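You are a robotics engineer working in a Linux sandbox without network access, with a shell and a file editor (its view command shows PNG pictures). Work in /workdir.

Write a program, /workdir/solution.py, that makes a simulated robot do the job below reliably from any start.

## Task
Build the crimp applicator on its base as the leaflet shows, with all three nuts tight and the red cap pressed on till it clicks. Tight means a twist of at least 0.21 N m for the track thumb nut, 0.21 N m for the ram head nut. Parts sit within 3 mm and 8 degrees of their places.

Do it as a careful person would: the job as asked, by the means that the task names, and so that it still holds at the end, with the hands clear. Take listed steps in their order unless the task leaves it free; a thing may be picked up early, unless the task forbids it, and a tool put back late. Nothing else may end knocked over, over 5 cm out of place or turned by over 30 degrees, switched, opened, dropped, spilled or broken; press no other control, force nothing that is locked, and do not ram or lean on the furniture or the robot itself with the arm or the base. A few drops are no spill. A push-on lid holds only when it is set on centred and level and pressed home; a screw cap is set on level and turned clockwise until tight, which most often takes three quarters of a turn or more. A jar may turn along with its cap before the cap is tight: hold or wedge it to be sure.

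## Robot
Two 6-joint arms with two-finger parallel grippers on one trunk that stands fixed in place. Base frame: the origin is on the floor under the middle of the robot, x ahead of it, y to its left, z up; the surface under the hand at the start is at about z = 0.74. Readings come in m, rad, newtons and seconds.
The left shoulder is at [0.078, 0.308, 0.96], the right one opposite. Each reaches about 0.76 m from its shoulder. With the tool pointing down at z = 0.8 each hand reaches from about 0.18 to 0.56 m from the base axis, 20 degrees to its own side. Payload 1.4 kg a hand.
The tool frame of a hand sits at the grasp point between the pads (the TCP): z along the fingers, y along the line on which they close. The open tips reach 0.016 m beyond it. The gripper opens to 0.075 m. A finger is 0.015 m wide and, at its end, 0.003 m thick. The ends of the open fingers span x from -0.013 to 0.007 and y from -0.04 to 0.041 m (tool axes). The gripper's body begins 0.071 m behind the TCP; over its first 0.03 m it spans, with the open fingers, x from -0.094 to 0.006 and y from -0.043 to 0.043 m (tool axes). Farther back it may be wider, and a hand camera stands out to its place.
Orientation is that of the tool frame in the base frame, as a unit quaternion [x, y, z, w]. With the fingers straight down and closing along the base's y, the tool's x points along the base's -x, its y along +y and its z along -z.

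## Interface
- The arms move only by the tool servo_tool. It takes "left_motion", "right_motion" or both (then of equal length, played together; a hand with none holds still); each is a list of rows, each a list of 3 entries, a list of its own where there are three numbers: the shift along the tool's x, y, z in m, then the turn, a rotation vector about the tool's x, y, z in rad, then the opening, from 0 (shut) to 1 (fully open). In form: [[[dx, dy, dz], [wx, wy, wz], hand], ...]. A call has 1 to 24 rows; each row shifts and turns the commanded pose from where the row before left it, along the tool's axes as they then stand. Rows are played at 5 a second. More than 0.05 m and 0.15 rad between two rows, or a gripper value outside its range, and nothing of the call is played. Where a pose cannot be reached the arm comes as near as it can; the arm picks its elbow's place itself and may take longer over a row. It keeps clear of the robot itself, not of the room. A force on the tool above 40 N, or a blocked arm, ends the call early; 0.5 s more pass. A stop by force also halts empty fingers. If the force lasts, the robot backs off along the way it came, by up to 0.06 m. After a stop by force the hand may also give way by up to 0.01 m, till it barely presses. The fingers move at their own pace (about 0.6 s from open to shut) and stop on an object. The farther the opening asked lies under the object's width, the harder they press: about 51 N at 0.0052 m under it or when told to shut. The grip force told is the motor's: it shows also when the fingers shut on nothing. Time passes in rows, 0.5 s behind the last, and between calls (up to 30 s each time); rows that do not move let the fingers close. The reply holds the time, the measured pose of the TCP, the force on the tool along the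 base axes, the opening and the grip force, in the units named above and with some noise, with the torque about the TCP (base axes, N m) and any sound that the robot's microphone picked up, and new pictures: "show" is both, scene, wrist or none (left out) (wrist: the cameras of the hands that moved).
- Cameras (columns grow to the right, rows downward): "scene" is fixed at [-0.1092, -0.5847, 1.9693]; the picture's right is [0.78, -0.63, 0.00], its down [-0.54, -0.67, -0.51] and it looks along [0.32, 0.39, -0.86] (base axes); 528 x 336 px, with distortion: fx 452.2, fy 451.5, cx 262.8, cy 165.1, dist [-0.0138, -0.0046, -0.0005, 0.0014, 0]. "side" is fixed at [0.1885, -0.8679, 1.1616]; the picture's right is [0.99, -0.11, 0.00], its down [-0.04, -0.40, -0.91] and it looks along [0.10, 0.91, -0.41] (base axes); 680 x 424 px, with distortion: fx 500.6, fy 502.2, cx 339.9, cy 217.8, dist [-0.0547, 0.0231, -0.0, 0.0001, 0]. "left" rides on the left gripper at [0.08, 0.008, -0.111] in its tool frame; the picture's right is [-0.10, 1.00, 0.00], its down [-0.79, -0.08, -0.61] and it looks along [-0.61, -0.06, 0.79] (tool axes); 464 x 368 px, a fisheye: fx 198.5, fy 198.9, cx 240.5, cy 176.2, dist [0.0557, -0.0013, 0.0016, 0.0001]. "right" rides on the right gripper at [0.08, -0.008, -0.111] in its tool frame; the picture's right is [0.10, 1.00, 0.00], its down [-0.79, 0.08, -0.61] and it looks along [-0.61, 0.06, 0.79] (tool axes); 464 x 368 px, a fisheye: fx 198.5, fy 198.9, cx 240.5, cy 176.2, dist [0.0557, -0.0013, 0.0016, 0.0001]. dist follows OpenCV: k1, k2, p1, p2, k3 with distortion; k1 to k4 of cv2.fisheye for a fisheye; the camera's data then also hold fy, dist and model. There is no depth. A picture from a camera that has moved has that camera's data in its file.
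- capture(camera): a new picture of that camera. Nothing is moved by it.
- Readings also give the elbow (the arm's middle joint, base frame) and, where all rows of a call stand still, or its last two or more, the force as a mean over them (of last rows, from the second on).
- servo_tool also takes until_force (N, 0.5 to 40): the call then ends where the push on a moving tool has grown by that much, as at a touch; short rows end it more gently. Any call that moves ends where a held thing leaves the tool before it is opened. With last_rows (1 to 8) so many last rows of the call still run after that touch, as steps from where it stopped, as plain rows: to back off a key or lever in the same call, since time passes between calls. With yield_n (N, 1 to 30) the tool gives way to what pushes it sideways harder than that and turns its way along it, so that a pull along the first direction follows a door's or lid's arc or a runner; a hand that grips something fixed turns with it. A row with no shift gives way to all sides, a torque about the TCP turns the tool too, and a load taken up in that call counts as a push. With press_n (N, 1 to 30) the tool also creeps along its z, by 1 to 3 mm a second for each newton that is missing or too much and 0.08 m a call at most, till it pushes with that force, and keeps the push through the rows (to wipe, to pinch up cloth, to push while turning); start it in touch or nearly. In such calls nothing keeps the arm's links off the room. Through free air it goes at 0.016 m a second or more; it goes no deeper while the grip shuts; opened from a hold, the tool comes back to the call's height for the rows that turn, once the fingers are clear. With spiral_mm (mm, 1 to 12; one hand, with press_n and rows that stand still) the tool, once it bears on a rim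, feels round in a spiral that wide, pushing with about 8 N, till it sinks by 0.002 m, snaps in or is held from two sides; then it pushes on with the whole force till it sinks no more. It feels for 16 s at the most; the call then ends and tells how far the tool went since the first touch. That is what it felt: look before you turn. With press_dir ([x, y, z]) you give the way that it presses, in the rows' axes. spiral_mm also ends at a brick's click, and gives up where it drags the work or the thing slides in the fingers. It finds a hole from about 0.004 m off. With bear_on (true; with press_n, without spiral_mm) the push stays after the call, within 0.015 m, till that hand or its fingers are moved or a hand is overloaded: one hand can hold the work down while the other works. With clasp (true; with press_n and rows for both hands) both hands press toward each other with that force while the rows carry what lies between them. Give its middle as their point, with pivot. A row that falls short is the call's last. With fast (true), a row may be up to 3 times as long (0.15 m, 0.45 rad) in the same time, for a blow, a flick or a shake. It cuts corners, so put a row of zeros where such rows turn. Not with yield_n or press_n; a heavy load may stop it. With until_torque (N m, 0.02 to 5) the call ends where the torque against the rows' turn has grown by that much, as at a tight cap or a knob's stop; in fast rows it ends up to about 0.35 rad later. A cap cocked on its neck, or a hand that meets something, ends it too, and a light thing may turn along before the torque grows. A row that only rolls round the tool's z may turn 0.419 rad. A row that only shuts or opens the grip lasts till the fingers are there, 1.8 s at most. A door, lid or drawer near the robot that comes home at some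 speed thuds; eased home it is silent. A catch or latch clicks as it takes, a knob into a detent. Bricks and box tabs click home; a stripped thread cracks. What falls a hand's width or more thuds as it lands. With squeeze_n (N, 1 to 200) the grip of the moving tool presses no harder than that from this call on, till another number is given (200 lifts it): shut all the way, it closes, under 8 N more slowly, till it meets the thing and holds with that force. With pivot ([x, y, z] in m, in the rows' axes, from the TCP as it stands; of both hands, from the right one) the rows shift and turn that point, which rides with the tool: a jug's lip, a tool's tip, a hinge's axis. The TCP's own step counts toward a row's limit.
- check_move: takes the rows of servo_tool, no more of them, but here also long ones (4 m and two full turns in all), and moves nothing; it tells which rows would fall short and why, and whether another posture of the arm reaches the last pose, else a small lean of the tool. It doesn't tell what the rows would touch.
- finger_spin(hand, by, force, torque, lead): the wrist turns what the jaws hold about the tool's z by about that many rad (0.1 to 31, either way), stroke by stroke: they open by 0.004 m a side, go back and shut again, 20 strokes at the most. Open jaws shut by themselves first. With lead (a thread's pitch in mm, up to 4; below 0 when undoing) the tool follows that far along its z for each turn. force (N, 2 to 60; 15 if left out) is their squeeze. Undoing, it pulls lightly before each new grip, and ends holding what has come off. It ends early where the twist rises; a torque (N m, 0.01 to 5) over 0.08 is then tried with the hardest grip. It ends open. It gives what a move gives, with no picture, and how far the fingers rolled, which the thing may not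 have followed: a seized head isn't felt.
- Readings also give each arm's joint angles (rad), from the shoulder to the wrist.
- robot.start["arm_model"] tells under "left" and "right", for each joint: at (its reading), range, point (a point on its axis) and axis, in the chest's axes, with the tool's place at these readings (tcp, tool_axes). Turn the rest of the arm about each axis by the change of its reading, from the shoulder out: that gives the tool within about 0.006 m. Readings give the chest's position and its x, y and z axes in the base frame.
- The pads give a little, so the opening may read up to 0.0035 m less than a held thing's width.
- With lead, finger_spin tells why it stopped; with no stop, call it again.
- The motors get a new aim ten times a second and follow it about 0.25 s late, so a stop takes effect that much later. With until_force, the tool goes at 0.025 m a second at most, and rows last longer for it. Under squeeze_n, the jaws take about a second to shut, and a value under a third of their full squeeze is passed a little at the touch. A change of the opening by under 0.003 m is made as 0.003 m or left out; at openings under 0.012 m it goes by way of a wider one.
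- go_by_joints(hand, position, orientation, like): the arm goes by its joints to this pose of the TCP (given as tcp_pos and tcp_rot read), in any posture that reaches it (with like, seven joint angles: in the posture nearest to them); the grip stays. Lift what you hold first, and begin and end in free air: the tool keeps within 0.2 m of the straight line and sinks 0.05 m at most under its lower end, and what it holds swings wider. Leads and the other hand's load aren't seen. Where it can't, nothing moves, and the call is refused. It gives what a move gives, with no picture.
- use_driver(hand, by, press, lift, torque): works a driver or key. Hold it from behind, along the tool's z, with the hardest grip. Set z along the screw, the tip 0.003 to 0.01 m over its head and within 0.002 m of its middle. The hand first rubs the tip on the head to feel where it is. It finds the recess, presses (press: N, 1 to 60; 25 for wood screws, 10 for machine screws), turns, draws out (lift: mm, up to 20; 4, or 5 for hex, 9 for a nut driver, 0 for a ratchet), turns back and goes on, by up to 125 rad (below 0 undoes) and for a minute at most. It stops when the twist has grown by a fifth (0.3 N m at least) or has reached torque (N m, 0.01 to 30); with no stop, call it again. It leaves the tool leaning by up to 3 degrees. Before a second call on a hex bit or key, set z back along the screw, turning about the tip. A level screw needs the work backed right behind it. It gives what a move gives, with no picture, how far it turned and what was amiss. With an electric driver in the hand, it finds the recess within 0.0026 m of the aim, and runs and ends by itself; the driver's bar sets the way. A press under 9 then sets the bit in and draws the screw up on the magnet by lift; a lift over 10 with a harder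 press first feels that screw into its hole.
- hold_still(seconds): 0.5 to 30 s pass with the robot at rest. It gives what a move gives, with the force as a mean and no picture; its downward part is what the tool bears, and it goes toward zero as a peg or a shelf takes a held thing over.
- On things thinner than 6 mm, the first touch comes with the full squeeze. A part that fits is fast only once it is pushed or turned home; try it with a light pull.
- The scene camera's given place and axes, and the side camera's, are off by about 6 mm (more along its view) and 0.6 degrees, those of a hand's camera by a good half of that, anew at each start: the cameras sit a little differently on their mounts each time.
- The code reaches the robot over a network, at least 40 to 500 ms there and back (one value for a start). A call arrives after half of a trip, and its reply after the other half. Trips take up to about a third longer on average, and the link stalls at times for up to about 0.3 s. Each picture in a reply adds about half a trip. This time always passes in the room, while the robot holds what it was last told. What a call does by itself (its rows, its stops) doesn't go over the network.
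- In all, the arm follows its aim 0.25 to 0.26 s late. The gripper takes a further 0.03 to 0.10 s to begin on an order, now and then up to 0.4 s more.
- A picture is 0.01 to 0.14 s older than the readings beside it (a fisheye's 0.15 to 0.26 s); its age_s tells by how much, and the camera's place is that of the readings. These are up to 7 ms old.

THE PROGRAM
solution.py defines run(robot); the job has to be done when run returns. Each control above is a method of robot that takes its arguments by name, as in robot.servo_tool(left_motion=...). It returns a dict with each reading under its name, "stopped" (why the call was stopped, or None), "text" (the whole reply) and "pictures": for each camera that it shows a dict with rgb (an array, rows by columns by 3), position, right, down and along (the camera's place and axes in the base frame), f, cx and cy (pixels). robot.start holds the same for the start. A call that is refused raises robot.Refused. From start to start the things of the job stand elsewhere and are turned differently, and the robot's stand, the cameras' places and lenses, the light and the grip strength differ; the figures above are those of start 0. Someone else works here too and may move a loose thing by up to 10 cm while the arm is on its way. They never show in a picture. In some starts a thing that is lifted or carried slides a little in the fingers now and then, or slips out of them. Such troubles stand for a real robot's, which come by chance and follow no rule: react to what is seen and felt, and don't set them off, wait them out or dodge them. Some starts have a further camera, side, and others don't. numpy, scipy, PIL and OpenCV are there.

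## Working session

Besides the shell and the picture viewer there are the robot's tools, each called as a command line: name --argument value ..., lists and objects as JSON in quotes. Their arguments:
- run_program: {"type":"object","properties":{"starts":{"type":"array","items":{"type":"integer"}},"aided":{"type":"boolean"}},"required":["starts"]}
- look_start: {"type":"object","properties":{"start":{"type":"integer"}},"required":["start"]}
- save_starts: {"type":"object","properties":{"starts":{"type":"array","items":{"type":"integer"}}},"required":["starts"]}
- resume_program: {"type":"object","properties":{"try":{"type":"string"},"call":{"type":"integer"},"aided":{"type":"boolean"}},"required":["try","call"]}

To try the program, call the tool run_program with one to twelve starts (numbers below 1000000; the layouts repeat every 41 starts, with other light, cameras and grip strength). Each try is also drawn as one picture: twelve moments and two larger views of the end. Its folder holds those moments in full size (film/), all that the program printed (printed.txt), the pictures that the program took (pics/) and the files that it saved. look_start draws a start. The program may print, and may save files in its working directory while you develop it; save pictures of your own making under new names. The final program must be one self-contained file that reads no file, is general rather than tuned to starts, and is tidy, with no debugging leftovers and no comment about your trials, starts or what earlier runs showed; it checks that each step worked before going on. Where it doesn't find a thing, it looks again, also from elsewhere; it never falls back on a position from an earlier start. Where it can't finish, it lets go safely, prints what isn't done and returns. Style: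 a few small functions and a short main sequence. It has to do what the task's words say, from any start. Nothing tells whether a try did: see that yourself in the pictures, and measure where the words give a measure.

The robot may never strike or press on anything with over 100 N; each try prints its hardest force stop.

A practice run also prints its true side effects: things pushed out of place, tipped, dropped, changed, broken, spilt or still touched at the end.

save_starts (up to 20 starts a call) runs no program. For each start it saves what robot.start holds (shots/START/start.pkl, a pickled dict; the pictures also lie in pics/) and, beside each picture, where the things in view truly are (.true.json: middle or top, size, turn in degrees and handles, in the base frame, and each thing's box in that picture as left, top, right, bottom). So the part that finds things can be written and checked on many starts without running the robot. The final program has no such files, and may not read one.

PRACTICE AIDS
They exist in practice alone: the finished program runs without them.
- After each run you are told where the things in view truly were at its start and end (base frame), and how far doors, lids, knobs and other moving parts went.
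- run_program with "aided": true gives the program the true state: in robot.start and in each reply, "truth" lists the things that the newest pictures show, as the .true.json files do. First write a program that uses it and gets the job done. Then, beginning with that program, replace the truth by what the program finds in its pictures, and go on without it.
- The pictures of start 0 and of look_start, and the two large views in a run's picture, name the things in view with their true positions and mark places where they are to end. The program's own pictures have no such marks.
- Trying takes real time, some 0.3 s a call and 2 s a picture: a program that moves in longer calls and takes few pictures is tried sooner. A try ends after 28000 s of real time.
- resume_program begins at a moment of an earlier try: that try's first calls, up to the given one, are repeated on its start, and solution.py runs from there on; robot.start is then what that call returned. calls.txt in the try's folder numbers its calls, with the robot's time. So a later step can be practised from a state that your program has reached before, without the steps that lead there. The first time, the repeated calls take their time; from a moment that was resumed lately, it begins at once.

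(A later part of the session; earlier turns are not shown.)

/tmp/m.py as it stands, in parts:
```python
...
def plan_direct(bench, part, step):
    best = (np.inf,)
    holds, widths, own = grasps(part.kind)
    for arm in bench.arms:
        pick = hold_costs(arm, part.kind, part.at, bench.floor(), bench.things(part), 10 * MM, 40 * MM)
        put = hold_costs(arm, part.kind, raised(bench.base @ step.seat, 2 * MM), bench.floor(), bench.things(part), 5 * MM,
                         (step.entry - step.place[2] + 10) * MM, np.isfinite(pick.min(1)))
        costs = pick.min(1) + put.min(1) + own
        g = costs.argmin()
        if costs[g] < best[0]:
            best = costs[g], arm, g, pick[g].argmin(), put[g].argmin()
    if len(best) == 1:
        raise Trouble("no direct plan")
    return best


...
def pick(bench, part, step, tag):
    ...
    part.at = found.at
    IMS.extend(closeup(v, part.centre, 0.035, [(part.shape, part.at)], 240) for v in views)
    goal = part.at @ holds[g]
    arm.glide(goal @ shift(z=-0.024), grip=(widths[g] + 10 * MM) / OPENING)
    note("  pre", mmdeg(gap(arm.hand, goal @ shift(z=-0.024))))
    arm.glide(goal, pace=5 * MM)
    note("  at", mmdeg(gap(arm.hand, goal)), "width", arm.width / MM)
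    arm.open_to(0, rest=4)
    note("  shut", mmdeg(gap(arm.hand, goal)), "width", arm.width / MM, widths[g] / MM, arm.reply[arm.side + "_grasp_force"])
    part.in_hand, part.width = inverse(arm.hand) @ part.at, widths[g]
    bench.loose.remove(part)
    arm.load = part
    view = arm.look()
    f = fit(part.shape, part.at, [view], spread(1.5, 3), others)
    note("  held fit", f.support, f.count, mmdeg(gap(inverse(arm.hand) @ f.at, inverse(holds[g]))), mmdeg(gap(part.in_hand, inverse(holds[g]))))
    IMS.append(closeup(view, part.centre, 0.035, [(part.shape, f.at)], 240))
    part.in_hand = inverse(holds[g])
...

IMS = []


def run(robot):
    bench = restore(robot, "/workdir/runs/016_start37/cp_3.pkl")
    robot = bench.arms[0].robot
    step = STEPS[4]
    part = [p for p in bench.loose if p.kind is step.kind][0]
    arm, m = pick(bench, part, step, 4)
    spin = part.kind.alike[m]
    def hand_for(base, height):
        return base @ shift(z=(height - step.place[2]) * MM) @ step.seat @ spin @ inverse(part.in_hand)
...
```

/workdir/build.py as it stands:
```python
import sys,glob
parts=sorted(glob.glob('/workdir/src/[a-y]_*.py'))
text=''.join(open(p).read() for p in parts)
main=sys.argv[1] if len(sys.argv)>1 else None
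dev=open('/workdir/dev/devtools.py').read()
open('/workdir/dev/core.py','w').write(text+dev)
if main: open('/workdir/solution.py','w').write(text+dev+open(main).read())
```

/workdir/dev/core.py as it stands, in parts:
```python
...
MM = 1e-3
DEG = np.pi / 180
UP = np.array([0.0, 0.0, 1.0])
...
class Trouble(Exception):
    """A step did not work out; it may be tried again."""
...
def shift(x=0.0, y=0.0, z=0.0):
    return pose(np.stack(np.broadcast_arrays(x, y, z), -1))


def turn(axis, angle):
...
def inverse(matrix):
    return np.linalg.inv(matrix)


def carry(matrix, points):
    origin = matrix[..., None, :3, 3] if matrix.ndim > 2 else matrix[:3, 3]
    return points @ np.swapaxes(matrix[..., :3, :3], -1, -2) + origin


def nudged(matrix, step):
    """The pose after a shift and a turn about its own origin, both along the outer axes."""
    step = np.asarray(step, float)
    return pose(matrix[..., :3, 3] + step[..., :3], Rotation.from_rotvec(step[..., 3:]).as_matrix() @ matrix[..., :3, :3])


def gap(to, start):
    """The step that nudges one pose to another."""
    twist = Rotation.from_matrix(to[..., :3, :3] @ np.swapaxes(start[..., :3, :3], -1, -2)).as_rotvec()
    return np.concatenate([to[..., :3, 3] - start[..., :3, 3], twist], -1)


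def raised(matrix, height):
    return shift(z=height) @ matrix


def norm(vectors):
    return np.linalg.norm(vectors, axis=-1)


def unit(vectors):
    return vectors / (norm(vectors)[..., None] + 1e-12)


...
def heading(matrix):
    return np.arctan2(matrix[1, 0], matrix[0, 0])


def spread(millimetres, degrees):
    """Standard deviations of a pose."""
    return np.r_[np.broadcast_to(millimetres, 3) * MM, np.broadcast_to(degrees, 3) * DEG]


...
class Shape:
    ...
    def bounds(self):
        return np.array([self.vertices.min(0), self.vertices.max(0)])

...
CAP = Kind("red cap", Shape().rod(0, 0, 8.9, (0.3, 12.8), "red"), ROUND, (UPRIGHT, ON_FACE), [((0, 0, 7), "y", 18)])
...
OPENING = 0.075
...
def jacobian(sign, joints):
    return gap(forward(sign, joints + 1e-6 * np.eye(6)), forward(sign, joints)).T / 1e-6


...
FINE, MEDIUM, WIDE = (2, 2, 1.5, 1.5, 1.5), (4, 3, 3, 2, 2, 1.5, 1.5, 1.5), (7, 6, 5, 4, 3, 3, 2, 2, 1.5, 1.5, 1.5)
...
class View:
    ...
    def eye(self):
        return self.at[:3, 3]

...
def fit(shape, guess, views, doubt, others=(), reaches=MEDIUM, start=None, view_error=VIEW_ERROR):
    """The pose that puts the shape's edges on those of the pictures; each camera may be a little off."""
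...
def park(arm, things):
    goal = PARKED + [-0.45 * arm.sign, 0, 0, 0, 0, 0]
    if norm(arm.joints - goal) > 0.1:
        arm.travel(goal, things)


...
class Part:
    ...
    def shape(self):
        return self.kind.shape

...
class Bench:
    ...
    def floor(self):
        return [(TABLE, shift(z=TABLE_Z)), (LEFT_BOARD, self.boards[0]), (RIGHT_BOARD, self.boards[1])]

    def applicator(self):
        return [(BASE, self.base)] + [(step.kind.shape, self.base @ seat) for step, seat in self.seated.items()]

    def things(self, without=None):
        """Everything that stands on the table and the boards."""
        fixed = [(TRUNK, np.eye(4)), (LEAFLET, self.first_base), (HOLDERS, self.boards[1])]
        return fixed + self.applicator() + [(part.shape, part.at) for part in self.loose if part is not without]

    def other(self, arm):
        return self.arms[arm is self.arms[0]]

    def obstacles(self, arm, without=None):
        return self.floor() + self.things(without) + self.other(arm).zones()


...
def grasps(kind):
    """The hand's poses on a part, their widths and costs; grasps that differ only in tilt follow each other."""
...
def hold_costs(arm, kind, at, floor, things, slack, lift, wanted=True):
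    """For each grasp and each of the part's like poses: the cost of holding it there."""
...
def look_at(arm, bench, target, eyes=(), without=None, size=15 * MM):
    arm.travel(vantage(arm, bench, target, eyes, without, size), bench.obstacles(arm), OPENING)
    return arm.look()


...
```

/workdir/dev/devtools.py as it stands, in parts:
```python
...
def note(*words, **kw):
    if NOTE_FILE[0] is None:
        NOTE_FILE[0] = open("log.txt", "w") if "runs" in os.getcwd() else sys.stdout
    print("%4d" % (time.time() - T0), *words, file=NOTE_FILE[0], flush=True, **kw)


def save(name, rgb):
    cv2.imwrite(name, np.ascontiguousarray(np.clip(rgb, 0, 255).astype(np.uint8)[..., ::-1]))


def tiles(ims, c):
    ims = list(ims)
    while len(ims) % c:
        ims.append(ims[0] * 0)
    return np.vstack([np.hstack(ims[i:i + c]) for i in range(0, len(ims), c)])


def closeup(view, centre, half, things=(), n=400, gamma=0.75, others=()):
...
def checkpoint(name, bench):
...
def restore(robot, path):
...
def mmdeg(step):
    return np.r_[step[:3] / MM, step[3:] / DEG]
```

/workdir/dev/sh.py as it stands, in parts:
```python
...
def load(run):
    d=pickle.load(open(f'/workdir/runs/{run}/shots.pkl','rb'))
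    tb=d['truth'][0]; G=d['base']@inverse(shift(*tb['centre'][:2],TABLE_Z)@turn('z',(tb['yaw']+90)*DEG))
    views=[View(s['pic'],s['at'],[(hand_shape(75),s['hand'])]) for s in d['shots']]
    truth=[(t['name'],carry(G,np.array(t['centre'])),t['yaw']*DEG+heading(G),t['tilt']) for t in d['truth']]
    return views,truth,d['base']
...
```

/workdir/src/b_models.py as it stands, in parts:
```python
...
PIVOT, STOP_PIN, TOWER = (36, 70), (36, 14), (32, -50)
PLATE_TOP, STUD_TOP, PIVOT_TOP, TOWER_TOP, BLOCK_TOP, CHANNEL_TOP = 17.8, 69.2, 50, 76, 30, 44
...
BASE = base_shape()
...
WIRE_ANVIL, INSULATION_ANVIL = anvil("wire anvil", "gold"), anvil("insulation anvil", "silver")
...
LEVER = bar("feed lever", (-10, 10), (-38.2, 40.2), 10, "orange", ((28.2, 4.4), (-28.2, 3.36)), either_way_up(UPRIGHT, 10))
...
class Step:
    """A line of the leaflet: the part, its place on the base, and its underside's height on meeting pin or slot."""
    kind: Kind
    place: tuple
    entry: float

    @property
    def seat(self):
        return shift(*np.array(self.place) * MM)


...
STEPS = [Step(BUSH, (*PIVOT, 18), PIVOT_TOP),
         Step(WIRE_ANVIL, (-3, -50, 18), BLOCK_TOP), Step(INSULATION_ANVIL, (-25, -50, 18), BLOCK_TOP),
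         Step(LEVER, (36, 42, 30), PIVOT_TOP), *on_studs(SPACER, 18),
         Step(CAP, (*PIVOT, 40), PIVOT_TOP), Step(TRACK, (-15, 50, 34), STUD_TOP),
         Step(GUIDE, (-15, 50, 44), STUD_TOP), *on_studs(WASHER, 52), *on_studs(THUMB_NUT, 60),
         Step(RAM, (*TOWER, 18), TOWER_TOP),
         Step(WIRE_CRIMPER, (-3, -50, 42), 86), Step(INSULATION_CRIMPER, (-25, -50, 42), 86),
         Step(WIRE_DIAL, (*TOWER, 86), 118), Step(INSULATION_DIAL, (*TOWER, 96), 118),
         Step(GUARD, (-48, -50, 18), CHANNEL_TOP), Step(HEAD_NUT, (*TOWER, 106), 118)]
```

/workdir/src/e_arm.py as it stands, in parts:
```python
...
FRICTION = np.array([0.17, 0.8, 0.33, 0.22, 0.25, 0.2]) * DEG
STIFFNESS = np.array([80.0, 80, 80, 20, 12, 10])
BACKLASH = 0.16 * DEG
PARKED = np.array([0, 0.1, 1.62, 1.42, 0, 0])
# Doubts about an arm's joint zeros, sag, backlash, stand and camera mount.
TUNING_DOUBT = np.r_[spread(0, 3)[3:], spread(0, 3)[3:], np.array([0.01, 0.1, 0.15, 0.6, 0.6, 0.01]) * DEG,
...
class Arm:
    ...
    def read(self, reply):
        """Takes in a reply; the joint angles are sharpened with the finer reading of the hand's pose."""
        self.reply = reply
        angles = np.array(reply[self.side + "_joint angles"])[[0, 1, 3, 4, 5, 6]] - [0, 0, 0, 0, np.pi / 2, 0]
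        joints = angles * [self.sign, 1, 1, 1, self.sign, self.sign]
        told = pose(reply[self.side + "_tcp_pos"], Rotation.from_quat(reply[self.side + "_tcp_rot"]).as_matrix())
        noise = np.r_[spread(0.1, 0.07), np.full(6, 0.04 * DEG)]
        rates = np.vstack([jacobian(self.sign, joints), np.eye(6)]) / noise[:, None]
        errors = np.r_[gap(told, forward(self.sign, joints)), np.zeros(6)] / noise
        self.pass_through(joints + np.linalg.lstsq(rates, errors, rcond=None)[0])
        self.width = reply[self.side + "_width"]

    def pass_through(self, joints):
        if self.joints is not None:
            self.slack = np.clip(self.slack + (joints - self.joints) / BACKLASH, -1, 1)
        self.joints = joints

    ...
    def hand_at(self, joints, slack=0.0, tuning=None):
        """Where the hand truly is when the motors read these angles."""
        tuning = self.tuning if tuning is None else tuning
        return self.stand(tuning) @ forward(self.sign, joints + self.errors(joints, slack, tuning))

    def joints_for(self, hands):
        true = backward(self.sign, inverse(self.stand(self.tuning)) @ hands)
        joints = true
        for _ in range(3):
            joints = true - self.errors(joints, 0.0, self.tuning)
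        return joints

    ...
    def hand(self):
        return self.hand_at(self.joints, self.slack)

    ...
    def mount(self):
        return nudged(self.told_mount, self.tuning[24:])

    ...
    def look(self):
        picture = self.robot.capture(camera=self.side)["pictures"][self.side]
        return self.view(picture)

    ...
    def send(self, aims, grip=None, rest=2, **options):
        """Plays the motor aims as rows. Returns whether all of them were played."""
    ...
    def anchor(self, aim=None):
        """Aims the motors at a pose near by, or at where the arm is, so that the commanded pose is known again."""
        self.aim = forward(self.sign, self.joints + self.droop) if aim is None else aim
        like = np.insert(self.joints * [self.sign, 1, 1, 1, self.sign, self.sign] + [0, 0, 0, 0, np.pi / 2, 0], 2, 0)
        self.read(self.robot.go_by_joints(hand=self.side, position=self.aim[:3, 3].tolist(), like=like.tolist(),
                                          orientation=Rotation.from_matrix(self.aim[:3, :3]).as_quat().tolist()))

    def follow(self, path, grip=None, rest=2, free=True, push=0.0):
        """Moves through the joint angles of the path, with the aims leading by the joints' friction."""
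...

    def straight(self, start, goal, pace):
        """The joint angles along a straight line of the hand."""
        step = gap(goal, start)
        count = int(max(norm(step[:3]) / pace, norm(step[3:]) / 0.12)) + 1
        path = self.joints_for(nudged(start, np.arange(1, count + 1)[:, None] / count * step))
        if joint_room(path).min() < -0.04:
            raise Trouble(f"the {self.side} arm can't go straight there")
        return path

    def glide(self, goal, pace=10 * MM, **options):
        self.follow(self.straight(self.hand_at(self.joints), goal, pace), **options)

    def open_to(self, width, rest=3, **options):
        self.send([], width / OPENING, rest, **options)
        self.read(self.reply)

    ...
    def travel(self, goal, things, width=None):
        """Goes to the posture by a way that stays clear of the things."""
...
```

View /workdir/v/a.png

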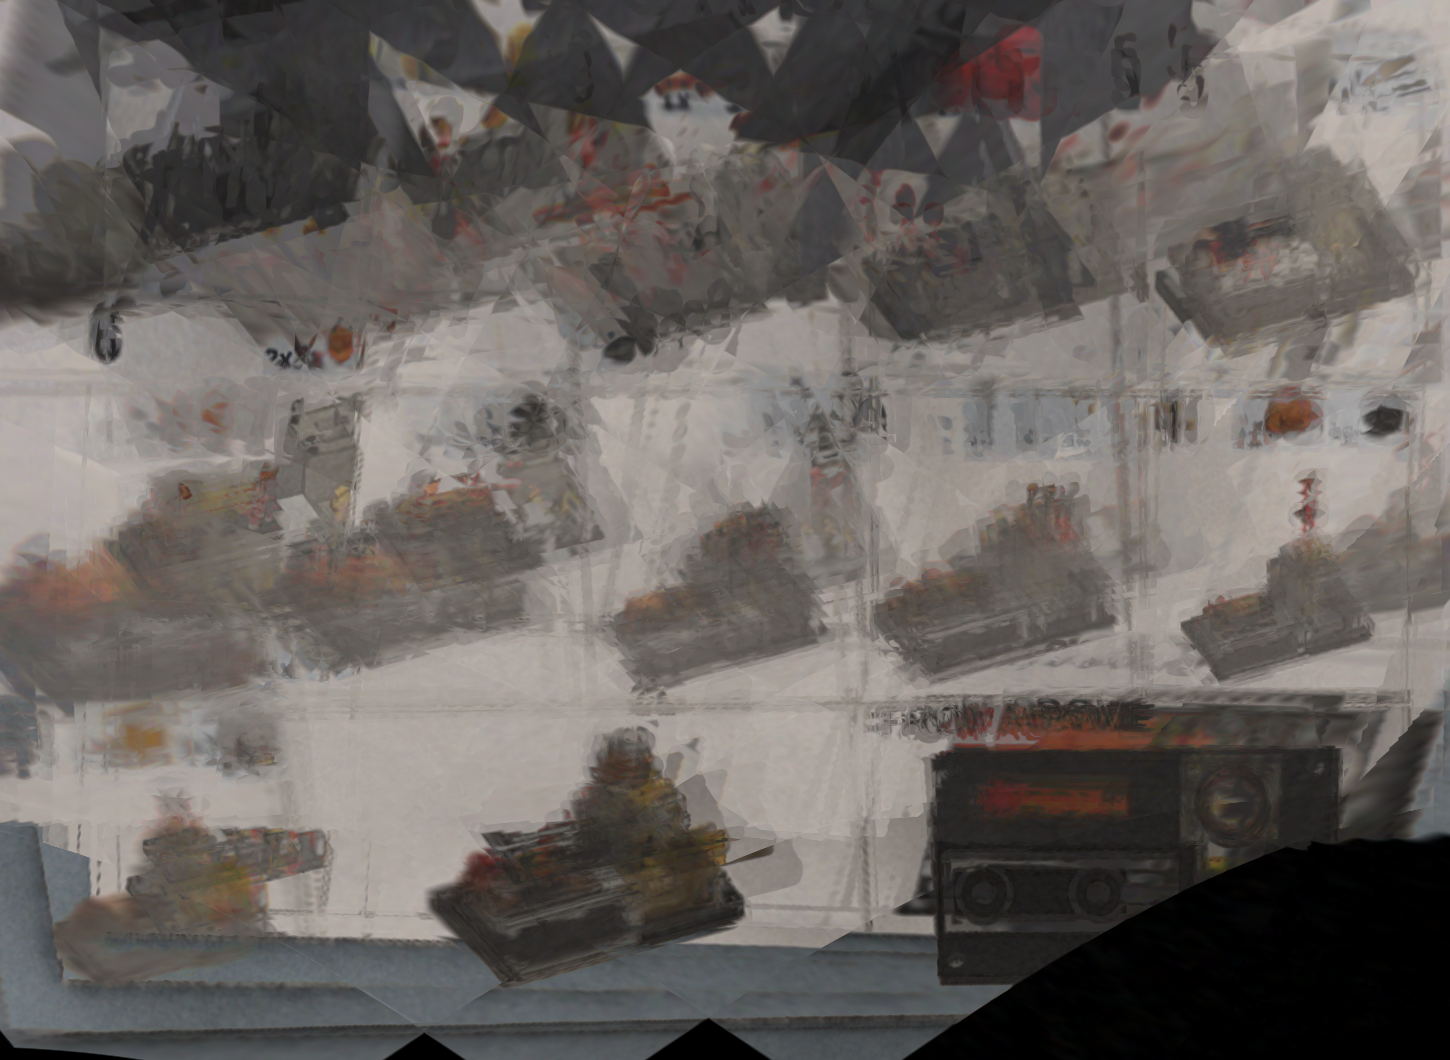

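```bash
cd /workdir; python -c "
import pickle,cv2,numpy as np
d=pickle.load(open('v/leaf.pkl','rb'))
ims=[cv2.resize(x,(362,265),interpolation=cv2.INTER_AREA) for x in d]+[np.zeros((265,362,3),np.uint8)]
im=np.vstack([np.hstack(ims[i:i+4]) for i in range(0,16,4)])
cv2.imwrite('v/a.png',im[...,::-1])
"
```

```text
(no output)
```

View /workdir/v/a.png

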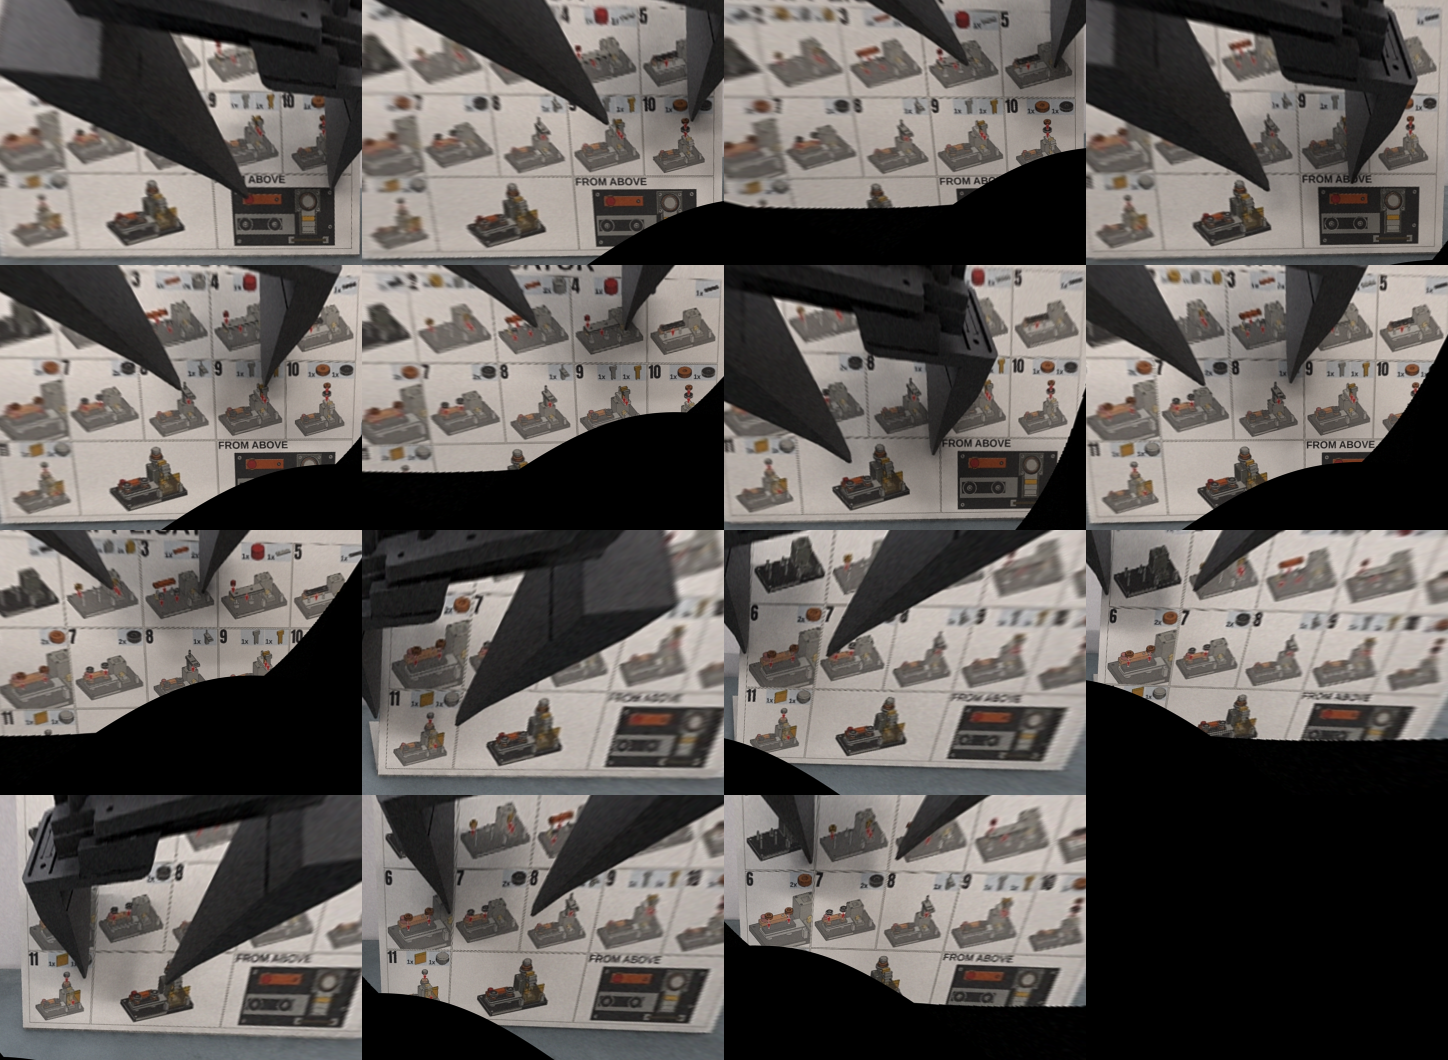

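```bash
cd /workdir; cat > src/m_mounting.py <<'E'


# ---------------------------------------------------------------- setting a held part on its pins or in its slot

CATCH, SCATTER = 1.2 * MM, 0.8 * MM
SHOULDER = np.array([0, 1, 0, 0, 0, 0])
WIND_UP = FRICTION * np.array([-2.5, -2.5, -0.5, 1, 1, 0])[:, None]


class Mounting:
    """A held part on its way into its place. Heights are those of its underside over the table, in mm."""

    def __init__(self, bench, arm, step, spin):
        self.bench, self.arm, self.step, self.spin, self.part = bench, arm, step, spin, arm.load
        self.base = bench.base

    def hand_for(self, height, offset=(0, 0, 0)):
        over = shift(offset[0], offset[1], (height - self.step.place[2]) * MM) @ self.step.seat @ turn("z", offset[2])
        return self.base @ over @ self.spin @ inverse(self.part.in_hand)

    @property
    def pose(self):
        return inverse(self.base @ self.step.seat) @ self.arm.hand @ self.part.in_hand @ inverse(self.spin)

    @property
    def height(self):
        return self.pose[2, 3] / MM + self.step.place[2]

    @property
    def offset(self):
        return np.r_[self.pose[:2, 3], heading(self.pose)]

    def measure(self):
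        """Finds the base and the held part in one picture, so that the arm's own errors drop out."""
        arm, view = self.arm, self.arm.look()
        found = fit(BASE, self.base, [view], spread(2, 0.5), self.bench.applicator()[1:], MEDIUM, view_error=spread(0.02, 0.01))
        note("  base", round(found.support, 2), found.count, mmdeg(gap(found.at, self.base)))
        self.base = found.at
        held = fit_held(arm, view, [(BASE, self.base)])
        show(view, self.part.shape, arm.hand @ self.part.in_hand, [(BASE, self.base)])

    def peck(self, offset, force=4.0):
        """Brings every joint to its angle from the same side, then lowers the part by the shoulder alone."""
        arm, goal = self.arm, self.hand_for(self.step.entry, offset)
        joints = arm.joints_for(goal)
        joints = arm.joints_for(goal @ inverse(arm.hand_at(joints, 1.0)) @ arm.hand_at(joints))
        aim = joints + arm.droop
        lower = aim + SHOULDER * (FRICTION[1] + np.array([-0.5, 0, 0.4])[:, None] * DEG)
        press = lower[-1] + arm.strain(joints, -force * UP)
        if not arm.send([*(aim - 0.7 * DEG * SHOULDER + WIND_UP), *lower, press], rest=1):
            raise Trouble("the part met something hard")
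        arm.pass_through(joints - DEG)
        arm.read(arm.reply)

    def settle_depth(self, height):
        """The part has come to rest at a known height: that tells how far along the camera's ray it truly is."""
        arm, part = self.arm, self.part
        ray = unit(carry(part.in_hand, part.shape.bounds.mean(0)) - arm.mount[:3, 3])
        error = np.clip((height - self.height) * MM, -3 * MM, 3 * MM)
        part.in_hand = pose(ray * error / min(arm.hand[2, :3] @ ray, -0.6)) @ part.in_hand

    def enter(self):
        """Pecks where the hole is likeliest to be, given the pecks that failed, till the part sinks in."""
        span = 0 if self.part.kind.is_round else self.step.span * MM
        rng = np.random.default_rng(0)
        holes = rng.normal(size=(700, 3)) * [0.8 * MM, 0.8 * MM, 0.6 * DEG * (span > 0)] * rng.choice([1, 1, 2.5], (700, 1))

        def chance(aims, blur):
            apart = aims[..., None, :] - holes
            miss = np.hypot(np.abs(apart[..., 0]) + np.abs(apart[..., 2]) * span, apart[..., 1])
            return 0.9 / (1 + np.exp(np.minimum((miss - CATCH) / blur, 50)))

        belief, drift, aim = np.ones(len(holes)), np.zeros(3), np.zeros(3)
        for count in range(1, 9):
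            self.peck(aim - drift)
            note("  peck aim", aim / (MM, MM, DEG), "got", self.offset / (MM, MM, DEG), "h %.1f" % (self.height - self.step.entry), "F", self.arm.force)
            if self.height < self.step.entry - 3.5:
                return True
            drift += (self.offset - aim) / (count + 1)
            if count == 1:
                self.settle_depth(self.step.entry)
            belief *= 1 - chance(self.offset, 0.25 * MM)
            aim = holes[(chance(holes, 0.6 * SCATTER) @ belief).argmax()]
        return False

    def lower(self, force=4.0):
        """Takes the part down to its seat, shaking it past what it catches on."""
        arm, seat, offset = self.arm, self.step.place[2], self.offset
        for attempt in range(4):
            path = arm.straight(self.hand_for(self.height, offset), self.hand_for(seat, offset), 4 * MM)
            arm.follow(path, free=False, rest=0) if attempt == 0 else None
            arm.bear(path[-1], -force * (1 + 0.5 * attempt) * UP, shake=attempt)
            note("  lower", self.offset / (MM, MM, DEG), "h %.1f" % (self.height - seat), "F", arm.force, arm.sounds)
            if self.height < seat + 2.5:
                return True
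        return False

    def insert(self):
        arm, entry = self.arm, self.step.entry
        arm.travel(arm.joints_for(self.hand_for(entry + 22)), self.bench.obstacles(arm))
        for _ in range(3):
            arm.glide(self.hand_for(entry + 9), pace=5 * MM)
            self.measure()
            if self.enter():
                return
        raise Trouble(f"the {self.part.kind.name} does not go in")


def fit_held(arm, view, others):
    """Measures where the held part is in the hand."""
    part, axes = arm.load, np.kron(np.eye(2), arm.hand[:3, :3])
    prior = axes @ np.diag(spread((1.5, 0.4, 0.6), (0.7, 1, 0.7)) ** -2.0) @ axes.T
    found = fit(part.shape, arm.hand @ part.in_hand, [view], prior, others, view_error=spread(0.15, 0.05))
    note("  part", round(found.support, 2), found.count, mmdeg(gap(inverse(arm.hand) @ found.at, part.in_hand)))
    part.in_hand = inverse(arm.hand) @ found.at
    return found


def let_go(arm, slack=6 * MM):
    arm.follow([arm.joints], rest=0, free=False)
    arm.open_to(arm.width + 1 * MM + slack)
    arm.load = None
    arm.glide(arm.hand @ shift(z=-0.032), pace=8 * MM, free=False)
E
python - <<'E'
import re
p='/workdir/src/e_arm.py'
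s=open(p).read()
s=s.replace('''        self.width = reply[self.side + "_width"]
''','''        self.width, self.force = reply[self.side + "_width"], np.array(reply[self.side + "_wrist_force"])
        self.sounds = [line for line in reply["text"].split("\\n") if "sound" in line or "heard" in line or "click" in line]
''')
s=s.replace('''    def straight(self, start, goal, pace):''','''    def strain(self, joints, force):
        """How far the aims must lead the joints for the hand to bear on something with this force."""
        return jacobian(self.sign, joints)[:3].T @ force / STIFFNESS

    def bear(self, joints, force, shake=0):
        """Pushes toward the posture with the force, shaking the joints loose so many times."""
        lead = self.strain(joints, force)
        aim = joints + self.droop + lead + FRICTION * SHOULDER * np.sign(lead)
        signs = np.array([(1, 0, 1, -1, 1, 1), (1, 0, -1, 1, -1, -1), (-1, 0, -1, 1, -1, 1), (-1, 0, 1, -1, 1, -1)] * shake)
        if not self.send([aim, *(aim + signs.reshape(-1, 6) * (2 * FRICTION + 0.3 * DEG)), aim], rest=1):
            raise Trouble(f"the {self.side} arm was stopped")
        self.read(self.reply)

    def straight(self, start, goal, pace):''')
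s=s.replace('BACKLASH = 0.16 * DEG\n','BACKLASH = 0.16 * DEG\nSHOULDER = np.array([0, 1, 0, 0, 0, 0])\n')
open(p,'w').write(s)
p='/workdir/src/m_mounting.py'
s=open(p).read()
s=s.replace('SHOULDER = np.array([0, 1, 0, 0, 0, 0])\n','')
open(p,'w').write(s)
p='/workdir/src/b_models.py'
s=open(p).read()
s=s.replace('''    entry: float

''','''    entry: float
    span: float = 0  # how far from its middle it meets them

''')
s=s.replace('''Step(WIRE_ANVIL, (-3, -50, 18), BLOCK_TOP), Step(INSULATION_ANVIL, (-25, -50, 18), BLOCK_TOP),
         Step(LEVER, (36, 42, 30), PIVOT_TOP)''','''Step(WIRE_ANVIL, (-3, -50, 18), BLOCK_TOP, 9), Step(INSULATION_ANVIL, (-25, -50, 18), BLOCK_TOP, 9),
         Step(LEVER, (36, 42, 30), PIVOT_TOP, 28)''')
s=s.replace('(-15, 50, 34), STUD_TOP)','(-15, 50, 34), STUD_TOP, 30)').replace('(-15, 50, 44), STUD_TOP)','(-15, 50, 44), STUD_TOP, 30)')
s=s.replace('(*TOWER, 18), TOWER_TOP)','(*TOWER, 18), TOWER_TOP, 10)').replace('42), 86)','42), 86, 8)').replace('CHANNEL_TOP), Step(HEAD','CHANNEL_TOP, 36), Step(HEAD')
open(p,'w').write(s)
p='/workdir/dev/devtools.py'
s=open(p).read()
s+='''

IMS = []


def show(view, shape, at, more=(), half=None):
    half = half or max(0.03, 0.6 * norm(np.ptp(shape.bounds, axis=0)))
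    IMS.append(closeup(view, carry(at, shape.bounds.mean(0)), half, [(shape, at), *more], 240))
    if "runs" in os.getcwd():
        save("sheet%d.png" % ((len(IMS) - 1) // 24), tiles(IMS[(len(IMS) - 1) // 24 * 24:], 6))
'''
open(p,'w').write(s)
E
cat > dev/common4.py <<'E'
def level_spin(kind, at):
    if not kind.is_round:
        return at
    return at @ turn("z", np.arctan2(-at[2, 1], -at[2, 0]))


def plan_direct(bench, part, step):
    best = (np.inf,)
    holds, widths, own = grasps(part.kind)
    for arm in bench.arms:
        pick = hold_costs(arm, part.kind, part.at, bench.floor(), bench.things(part), 10 * MM, 40 * MM)
        put = hold_costs(arm, part.kind, raised(bench.base @ step.seat, 2 * MM), bench.floor(), bench.things(part), 5 * MM,
                         (step.entry - step.place[2] + 10) * MM, np.isfinite(pick.min(1)))
        costs = pick.min(1) + put.min(1) + own
        g = costs.argmin()
        if costs[g] < best[0]:
            best = costs[g], arm, g, pick[g].argmin(), put[g].argmin()
    if len(best) == 1:
        raise Trouble("no direct plan")
    return best


def pick(bench, part, step):
    part.at = level_spin(part.kind, part.at)
    cost, arm, g, m, m2 = plan_direct(bench, part, step)
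    holds, widths, own = grasps(part.kind)
    note(part.kind.name, arm.side, "cost", cost, "pinch", g // 144, "depth", g // 48 % 3, "tilt", (g % 48 * 7.5 + 180) % 360 - 180)
    part.at = part.at @ part.kind.alike[m]
    park(bench.other(arm), bench.obstacles(bench.other(arm)))
    arm.anchor()
    hover = part.at @ holds[g] @ shift(z=-0.032)
    if arm.width < 0.06:
        arm.open_to(OPENING)
    views = [look_at(arm, bench, part.centre, [(hover @ arm.mount)[:3, 3]], part)]
    arm.travel(arm.joints_for(hover), bench.obstacles(arm), max(widths[g] + 14 * MM, 0.04))
    views.append(arm.look())
    others = bench.things(part)
    rng = np.random.default_rng(0)
    doubt = spread(4, 4)
    found = max((fit(part.shape, part.at, views, doubt, others, WIDE, nudged(part.at, rng.normal(0, 1, 6) * doubt * (i > 0))) for i in range(8)), key=lambda f: f.support)
    note("  fit", found.support, found.count, mmdeg(gap(found.at, part.at)))
    part.at = found.at
    for v in views:
        show(v, part.shape, part.at)
    goal = part.at @ holds[g]
    arm.glide(goal @ shift(z=-0.024), grip=(widths[g] + 10 * MM) / OPENING)
    arm.glide(goal, pace=5 * MM)
    arm.open_to(0, rest=4)
    note("  shut", mmdeg(gap(arm.hand, goal)), "width", arm.width / MM, widths[g] / MM, arm.reply[arm.side + "_grasp_force"])
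    part.in_hand, part.width = inverse(holds[g]), widths[g]
    bench.loose.remove(part)
    arm.load = part
    view = arm.look()
    fit_held(arm, view, others)
    show(view, part.shape, arm.hand @ part.in_hand)
    arm.glide(raised(arm.hand, 0.045), pace=8 * MM, free=False)
    return arm, part.kind.alike[m2]


def do_step(bench, i):
    step = STEPS[i]
    part = [p for p in bench.loose if p.kind is step.kind][0]
    arm, spin = pick(bench, part, step)
    job = Mounting(bench, arm, step, spin)
    job.insert()
    return job


def finish(job):
    arm, step, bench = job.arm, job.step, job.bench
    let_go(arm)
    bench.seated[step] = step.seat
    show(arm.look(), step.kind.shape, job.base @ step.seat)
    checkpoint(str(STEPS.index(step)), bench)
E
cat > dev/x8.py <<'E'


def run(robot):
    bench = restore(robot, "/workdir/runs/016_start37/cp_3.pkl")
    for i in (4, 5, 6, 7, 8, 9, 10):
        job = do_step(bench, i)
        job.lower()
        if i == 6:
            for f in (8, 12, 16, 20, 25, 30):
                q = job.arm.joints
                job.arm.bear(q, -f * UP)
                note("  press", f, job.offset / (MM, MM, DEG), "h %.1f" % (job.height - 40), "F", job.arm.force, job.arm.sounds)
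                if job.arm.sounds:
                    note(job.arm.reply["text"], list(job.arm.reply))
                    break
        finish(job)
E
cat dev/common4.py dev/x8.py > /tmp/m.py; python build.py /tmp/m.py; python -c "import solution"; python -c "
import pickle
s=pickle.load(open('/workdir/runs/016_start37/cp_3.pkl','rb'))
import numpy as np
np.set_printoptions(precision=3,suppress=True)
print(s['base'][:3,3])
for n,a in s['loose']: print(n,a[:3,3],a[:3,2])
"
```

```text
[0.481 0.005 0.74 ]
track spacer [0.341 0.251 0.748] [0. 0. 1.]
drag washer [0.402 0.231 0.748] [0. 0. 1.]
track spacer [0.298 0.167 0.745] [-0.53   0.021  0.848]
drag washer [0.362 0.175 0.748] [0. 0. 1.]
feed track [0.304 0.337 0.746] [-0.275  0.011  0.961]
strip guide [0.42  0.343 0.748] [0. 0. 1.]
ram [ 0.502 -0.191  0.75 ] [0. 0. 1.]
wire anvil [ 0.31  -0.185  0.748] [0. 0. 1.]
wire crimper [ 0.512 -0.281  0.75 ] [0. 0. 1.]
insulation anvil [ 0.267 -0.289  0.74 ] [0. 0. 1.]
insulation crimper [ 0.51  -0.351  0.75 ] [0. 0. 1.]
wire dial [ 0.375 -0.134  0.746] [0.011 0.292 0.956]
insulation dial [ 0.396 -0.202  0.748] [0. 0. 1.]
thumb nut [0.471 0.25  0.748] [0. 0. 1.]
thumb nut [0.479 0.165 0.748] [0. 0. 1.]
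red cap [0.629 0.104 0.74 ] [0. 0. 1.]
head nut [ 0.246 -0.391  0.74 ] [0. 0. 1.]
guard [ 0.381 -0.337  0.75 ] [0. 0. 1.]
```

resume_program --try "016_start37" --call 111 --aided true

```text
start 37: the program crashed; ended at 367 s after 73 calls; force stops 0; side effects: ap lever is still touched; ap cap is still touched; picture: runs/025_start37/film.png
truly, at the start (base frame, m): applicator base middle [0.485, 0.02, 0.778], turned -90.0 degrees; track spacer middle [0.335, 0.26, 0.756], turned -90.0 degrees; drag washer middle [0.397, 0.243, 0.752], turned 79.0 degrees; track spacer middle [0.291, 0.175, 0.752], turned -166.0 degrees; drag washer middle [0.359, 0.185, 0.752], turned -70.0 degrees; feed track middle [0.292, 0.355, 0.751], turned 90.0 degrees; strip guide middle [0.41, 0.355, 0.752], turned -90.0 degrees; pivot bush middle [0.532, 0.205, 0.754], turned 174.0 degrees; feed lever middle [0.504, 0.34, 0.753], turned 4.0 degrees; applicator ram middle [0.486, -0.175, 0.8], turned -90.0 degrees; wire anvil middle [0.321, -0.177, 0.761], turned -50.0 degrees; wire crimper middle [0.527, -0.265, 0.779], turned -90.0 degrees; insulation anvil middle [0.282, -0.282, 0.753], turned 137.0 degrees; insulation crimper middle [0.527, -0.335, 0.779], turned -90.0 degrees; wire dial middle [0.384, -0.122, 0.751], turned -105.0 degrees; insulation dial middle [0.408, -0.19, 0.753], turned 18.0 degrees
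truly, at the end (base frame, m): applicator base middle [0.485, 0.02, 0.778], turned -90.0 degrees; track spacer middle [0.47, 0.1, 0.766], turned 0.0 degrees; drag washer middle [0.397, 0.243, 0.752], turned 79.0 degrees; track spacer middle [0.47, 0.04, 0.766], turned 4.0 degrees; drag washer middle [0.359, 0.185, 0.752], turned -70.0 degrees; feed track middle [0.292, 0.355, 0.751], turned 90.0 degrees; strip guide middle [0.41, 0.355, 0.752], turned -90.0 degrees; pivot bush middle [0.521, 0.09, 0.764], turned 166.0 degrees; feed lever middle [0.521, 0.062, 0.775], turned -90.0 degrees; applicator ram middle [0.486, -0.175, 0.8], turned -90.0 degrees; wire anvil middle [0.321, -0.177, 0.761], turned -50.0 degrees; wire crimper middle [0.527, -0.265, 0.779], turned -90.0 degrees; insulation anvil middle [0.282, -0.282, 0.753], turned 137.0 degrees; insulation crimper middle [0.527, -0.335, 0.779], turned -90.0 degrees; wire dial middle [0.384, -0.122, 0.751], turned -105.0 degrees; insulation dial middle [0.408, -0.19, 0.753], turned 18.0 degrees
Traceback (most recent call last):
  File "solution.py", line 1478, in run
    job.arm.bear(q, -f * UP)
    ~~~~~~~~~~~~^^^^^^^^^^^^
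  File "solution.py", line 798, in bear
    raise Trouble(f"the {self.side} arm was stopped")
<run_path>.Trouble: the left arm was stopped
```

```bash
cd /workdir; cat runs/025_start37/log.txt; tail -12 runs/025_start37/calls.txt
```

```text
   4 track spacer left cost 1.033593187232856 pinch 0 depth 1 tilt 0.0
  18   fit 0.43485738424885656 154 [-1.45  0.76  1.16 -0.03 -2.4  -0.02]
  21   shut [-1.28  0.93 -1.46 -0.    0.05  0.12] width 18.7 19.8 56.1
  22   part 0.6 48 [-1.91  0.12 -0.46  0.14  0.11 -0.  ]
  28   base 0.5 459 [-0.97 -1.27  0.1  -0.01 -0.08 -0.07]
  28   part 0.51 47 [-0.07  0.05 -0.04  0.02 -0.01 -0.  ]
  30   peck aim [0. 0. 0.] got [-1.28  2.1   0.09] h -13.2 F [-0.7 -0.2  0.6]
  33   lower [-0.37  1.65  0.1 ] h -0.4 F [-0.7  0.1  5.2] []
  37 CHECKPOINT 4 133
  39 track spacer right cost 2.3523814729562 pinch 0 depth 1 tilt 30.0
  53   fit 0.47401997607590535 94 [-1.5   2.59 -1.4   0.6  -0.    0.37]
  56   shut [ 2.85  2.57  1.74  0.84 -0.36 -0.13] width 18.2 19.8 55.7
  57   part 0.58 45 [ 2.72  0.34  0.48  0.23 -0.05  0.13]
  63   base 0.55 475 [-0.9   0.3   0.04  0.44  0.23 -0.1 ]
  63   part 0.69 46 [ 0.29 -0.03  0.13  0.01  0.3   0.01]
  65   peck aim [0. 0. 0.] got [0.75 0.49 0.09] h -1.7 F [-0.6 -0.3  3.7]
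  67   peck aim [-0.45 -0.12 -0.  ] got [-0.49 -1.1   0.22] h -14.0 F [ 0.1 -1.9  1.6]
  71   lower [ 0.62 -0.92  0.25] h 0.4 F [-1.6 -0.9  4.6] []
  74 CHECKPOINT 5 158
  75 red cap left cost 4.4379985988981066 pinch 0 depth 0 tilt -30.0
  83   fit 0.653713188201686 112 [ 2.02 -2.31 -1.19  0.19 -0.1   0.  ]
  86   shut [-0.51  1.16 -0.6   0.13  0.23  0.25] width 16.6 18.0 56.1
  86   part 0.43 29 [-1.44  0.01 -0.06  0.03  0.43 -0.02]
  92   base 0.41 401 [ 0.02 -0.35 -1.1  -0.27 -0.13  0.05]
  92   part 0.37 30 [-0.03 -0.05  0.09 -0.04  0.59  0.02]
  95   peck aim [0. 0. 0.] got [-0.69 -1.68 -0.35] h -9.5 F [ 0.2 -0.3  4.1]
  98   lower [-0.9  -2.32 -0.31] h 0.1 F [-0.6  0.   4.9] []
 100   press 8 [-1.15 -2.06 -0.31] h -0.6 F [1.  0.4 9.3] []
 102   press 12 [-1.75 -1.63 -0.28] h -1.2 F [-0.1 -0.2 13.5] []
 104   press 16 [-2.17 -1.87 -0.3 ] h -1.9 F [-0.5  0.9 17.3] []
 106   press 20 [-2.68 -1.81 -0.27] h -2.2 F [-1.2  1.5 20.7] []
 107   press 25 [-4.99 -1.3  -0.15] h -4.2 F [-3.2  2.8 26.8] []
 110 stopped: stopped in row 3 (left hand): the arm was blocked (hand on something outside); the commanded pose is now the measured one []
173 351.2 s servo_tool
174 351.5 s capture
175 354.7 s servo_tool
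176 355.7 s servo_tool
177 357.1 s servo_tool
178 358.5 s servo_tool
179 359.9 s servo_tool
180 361.4 s servo_tool
181 362.8 s servo_tool
182 364.2 s servo_tool
183 365.9 s servo_tool
184 367.0 s go_by_joints
```

View /workdir/runs/025_start37/sheet0.png

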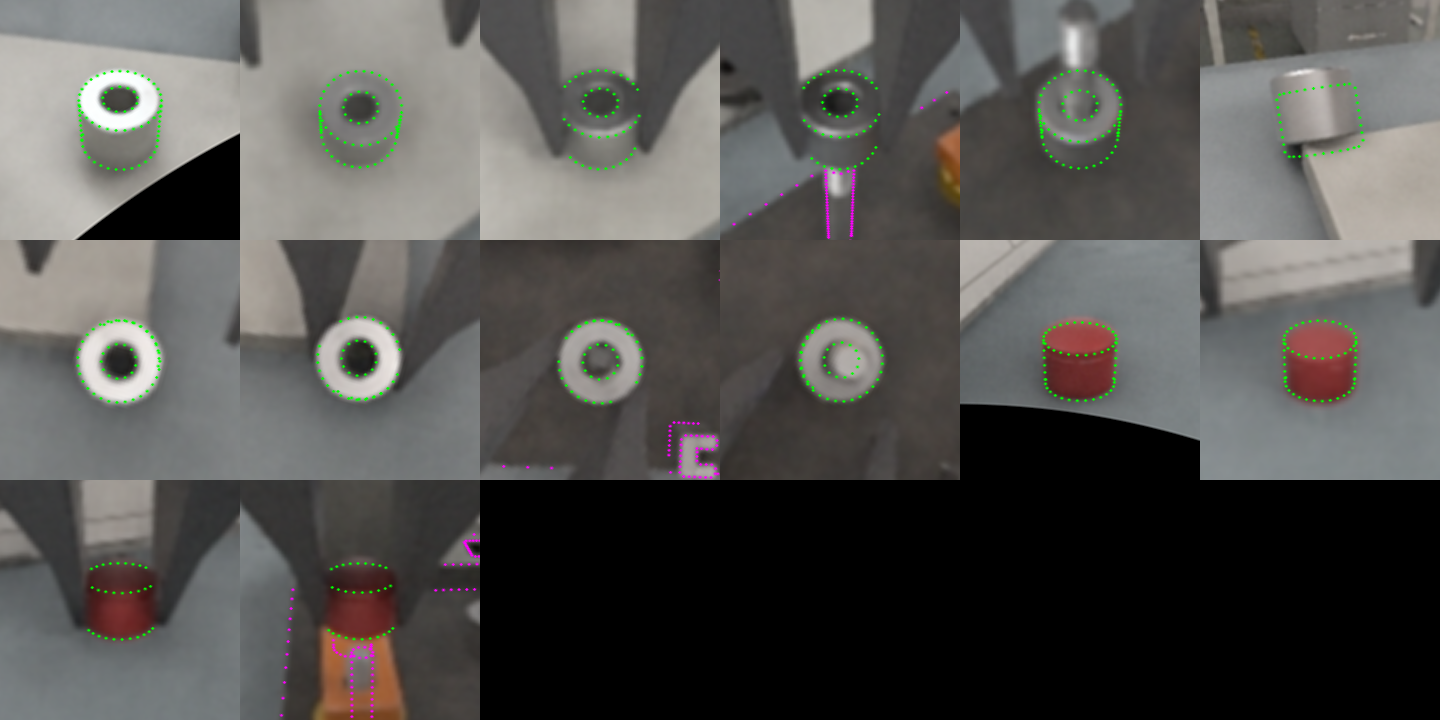

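```bash
cd /workdir; cat > dev/x8.py <<'E'


def run(robot):
    bench = restore(robot, "/workdir/runs/025_start37/cp_5.pkl")
    for i in (6, 7, 8, 9, 10):
        job = do_step(bench, i)
        if i == 6:
            note(job.arm.reply["text"], list(job.arm.reply))
            for f in (6, 9, 12, 15, 18, 21):
                q = job.arm.joints
                job.arm.bear(q, -f * UP)
                note("  press", f, job.offset / (MM, MM, DEG), "h %.1f" % (job.height - 40), "F", job.arm.force, [l for l in job.arm.reply["text"].split("\n") if not l.startswith(("left", "right", "chest"))])
            job.arm.follow([job.arm.joints], free=False)
            note("  relax", job.offset / (MM, MM, DEG), "h %.1f" % (job.height - 40), "F", job.arm.force)
            show(job.arm.look(), CAP.shape, job.base @ STEPS[6].seat)
            job.arm.bear(job.arm.joints, 4 * UP)
            note("  pull", job.offset / (MM, MM, DEG), "h %.1f" % (job.height - 40), "F", job.arm.force)
            job.arm.bear(job.arm.joints, -4 * UP)
        else:
            job.lower()
        finish(job)
E
cat dev/common4.py dev/x8.py > /tmp/m.py; python build.py /tmp/m.py
```

```text
(no output)
```

resume_program --try "025_start37" --call 158 --aided true

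```text
start 37: the program ran to its end; ended at 560 s after 124 calls; force stops 0; side effects: none; picture: runs/026_start37/film.png
truly, at the start (base frame, m): applicator base middle [0.485, 0.02, 0.778], turned -90.0 degrees; track spacer middle [0.335, 0.26, 0.756], turned -90.0 degrees; drag washer middle [0.397, 0.243, 0.752], turned 79.0 degrees; track spacer middle [0.291, 0.175, 0.752], turned -166.0 degrees; drag washer middle [0.359, 0.185, 0.752], turned -70.0 degrees; feed track middle [0.292, 0.355, 0.751], turned 90.0 degrees; strip guide middle [0.41, 0.355, 0.752], turned -90.0 degrees; pivot bush middle [0.532, 0.205, 0.754], turned 174.0 degrees; feed lever middle [0.504, 0.34, 0.753], turned 4.0 degrees; applicator ram middle [0.486, -0.175, 0.8], turned -90.0 degrees; wire anvil middle [0.321, -0.177, 0.761], turned -50.0 degrees; wire crimper middle [0.527, -0.265, 0.779], turned -90.0 degrees; insulation anvil middle [0.282, -0.282, 0.753], turned 137.0 degrees; insulation crimper middle [0.527, -0.335, 0.779], turned -90.0 degrees; wire dial middle [0.384, -0.122, 0.751], turned -105.0 degrees; insulation dial middle [0.408, -0.19, 0.753], turned 18.0 degrees
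truly, at the end (base frame, m): applicator base middle [0.485, 0.02, 0.778], turned -90.0 degrees; track spacer middle [0.47, 0.1, 0.766], turned 0.0 degrees; drag washer middle [0.469, 0.1, 0.794], turned 46.0 degrees; track spacer middle [0.47, 0.04, 0.766], turned 4.0 degrees; drag washer middle [0.47, 0.04, 0.794], turned 105.0 degrees; feed track middle [0.469, 0.06, 0.779], turned -90.0 degrees; strip guide middle [0.47, 0.07, 0.786], turned 90.0 degrees; pivot bush middle [0.521, 0.09, 0.764], turned 166.0 degrees; feed lever middle [0.521, 0.062, 0.775], turned -90.0 degrees; applicator ram middle [0.486, -0.175, 0.8], turned -90.0 degrees; wire anvil middle [0.321, -0.177, 0.761], turned -50.0 degrees; wire crimper middle [0.527, -0.265, 0.779], turned -90.0 degrees; insulation anvil middle [0.282, -0.282, 0.753], turned 137.0 degrees; insulation crimper middle [0.527, -0.335, 0.779], turned -90.0 degrees; wire dial middle [0.384, -0.122, 0.751], turned -105.0 degrees; insulation dial middle [0.408, -0.19, 0.753], turned 18.0 degrees
```

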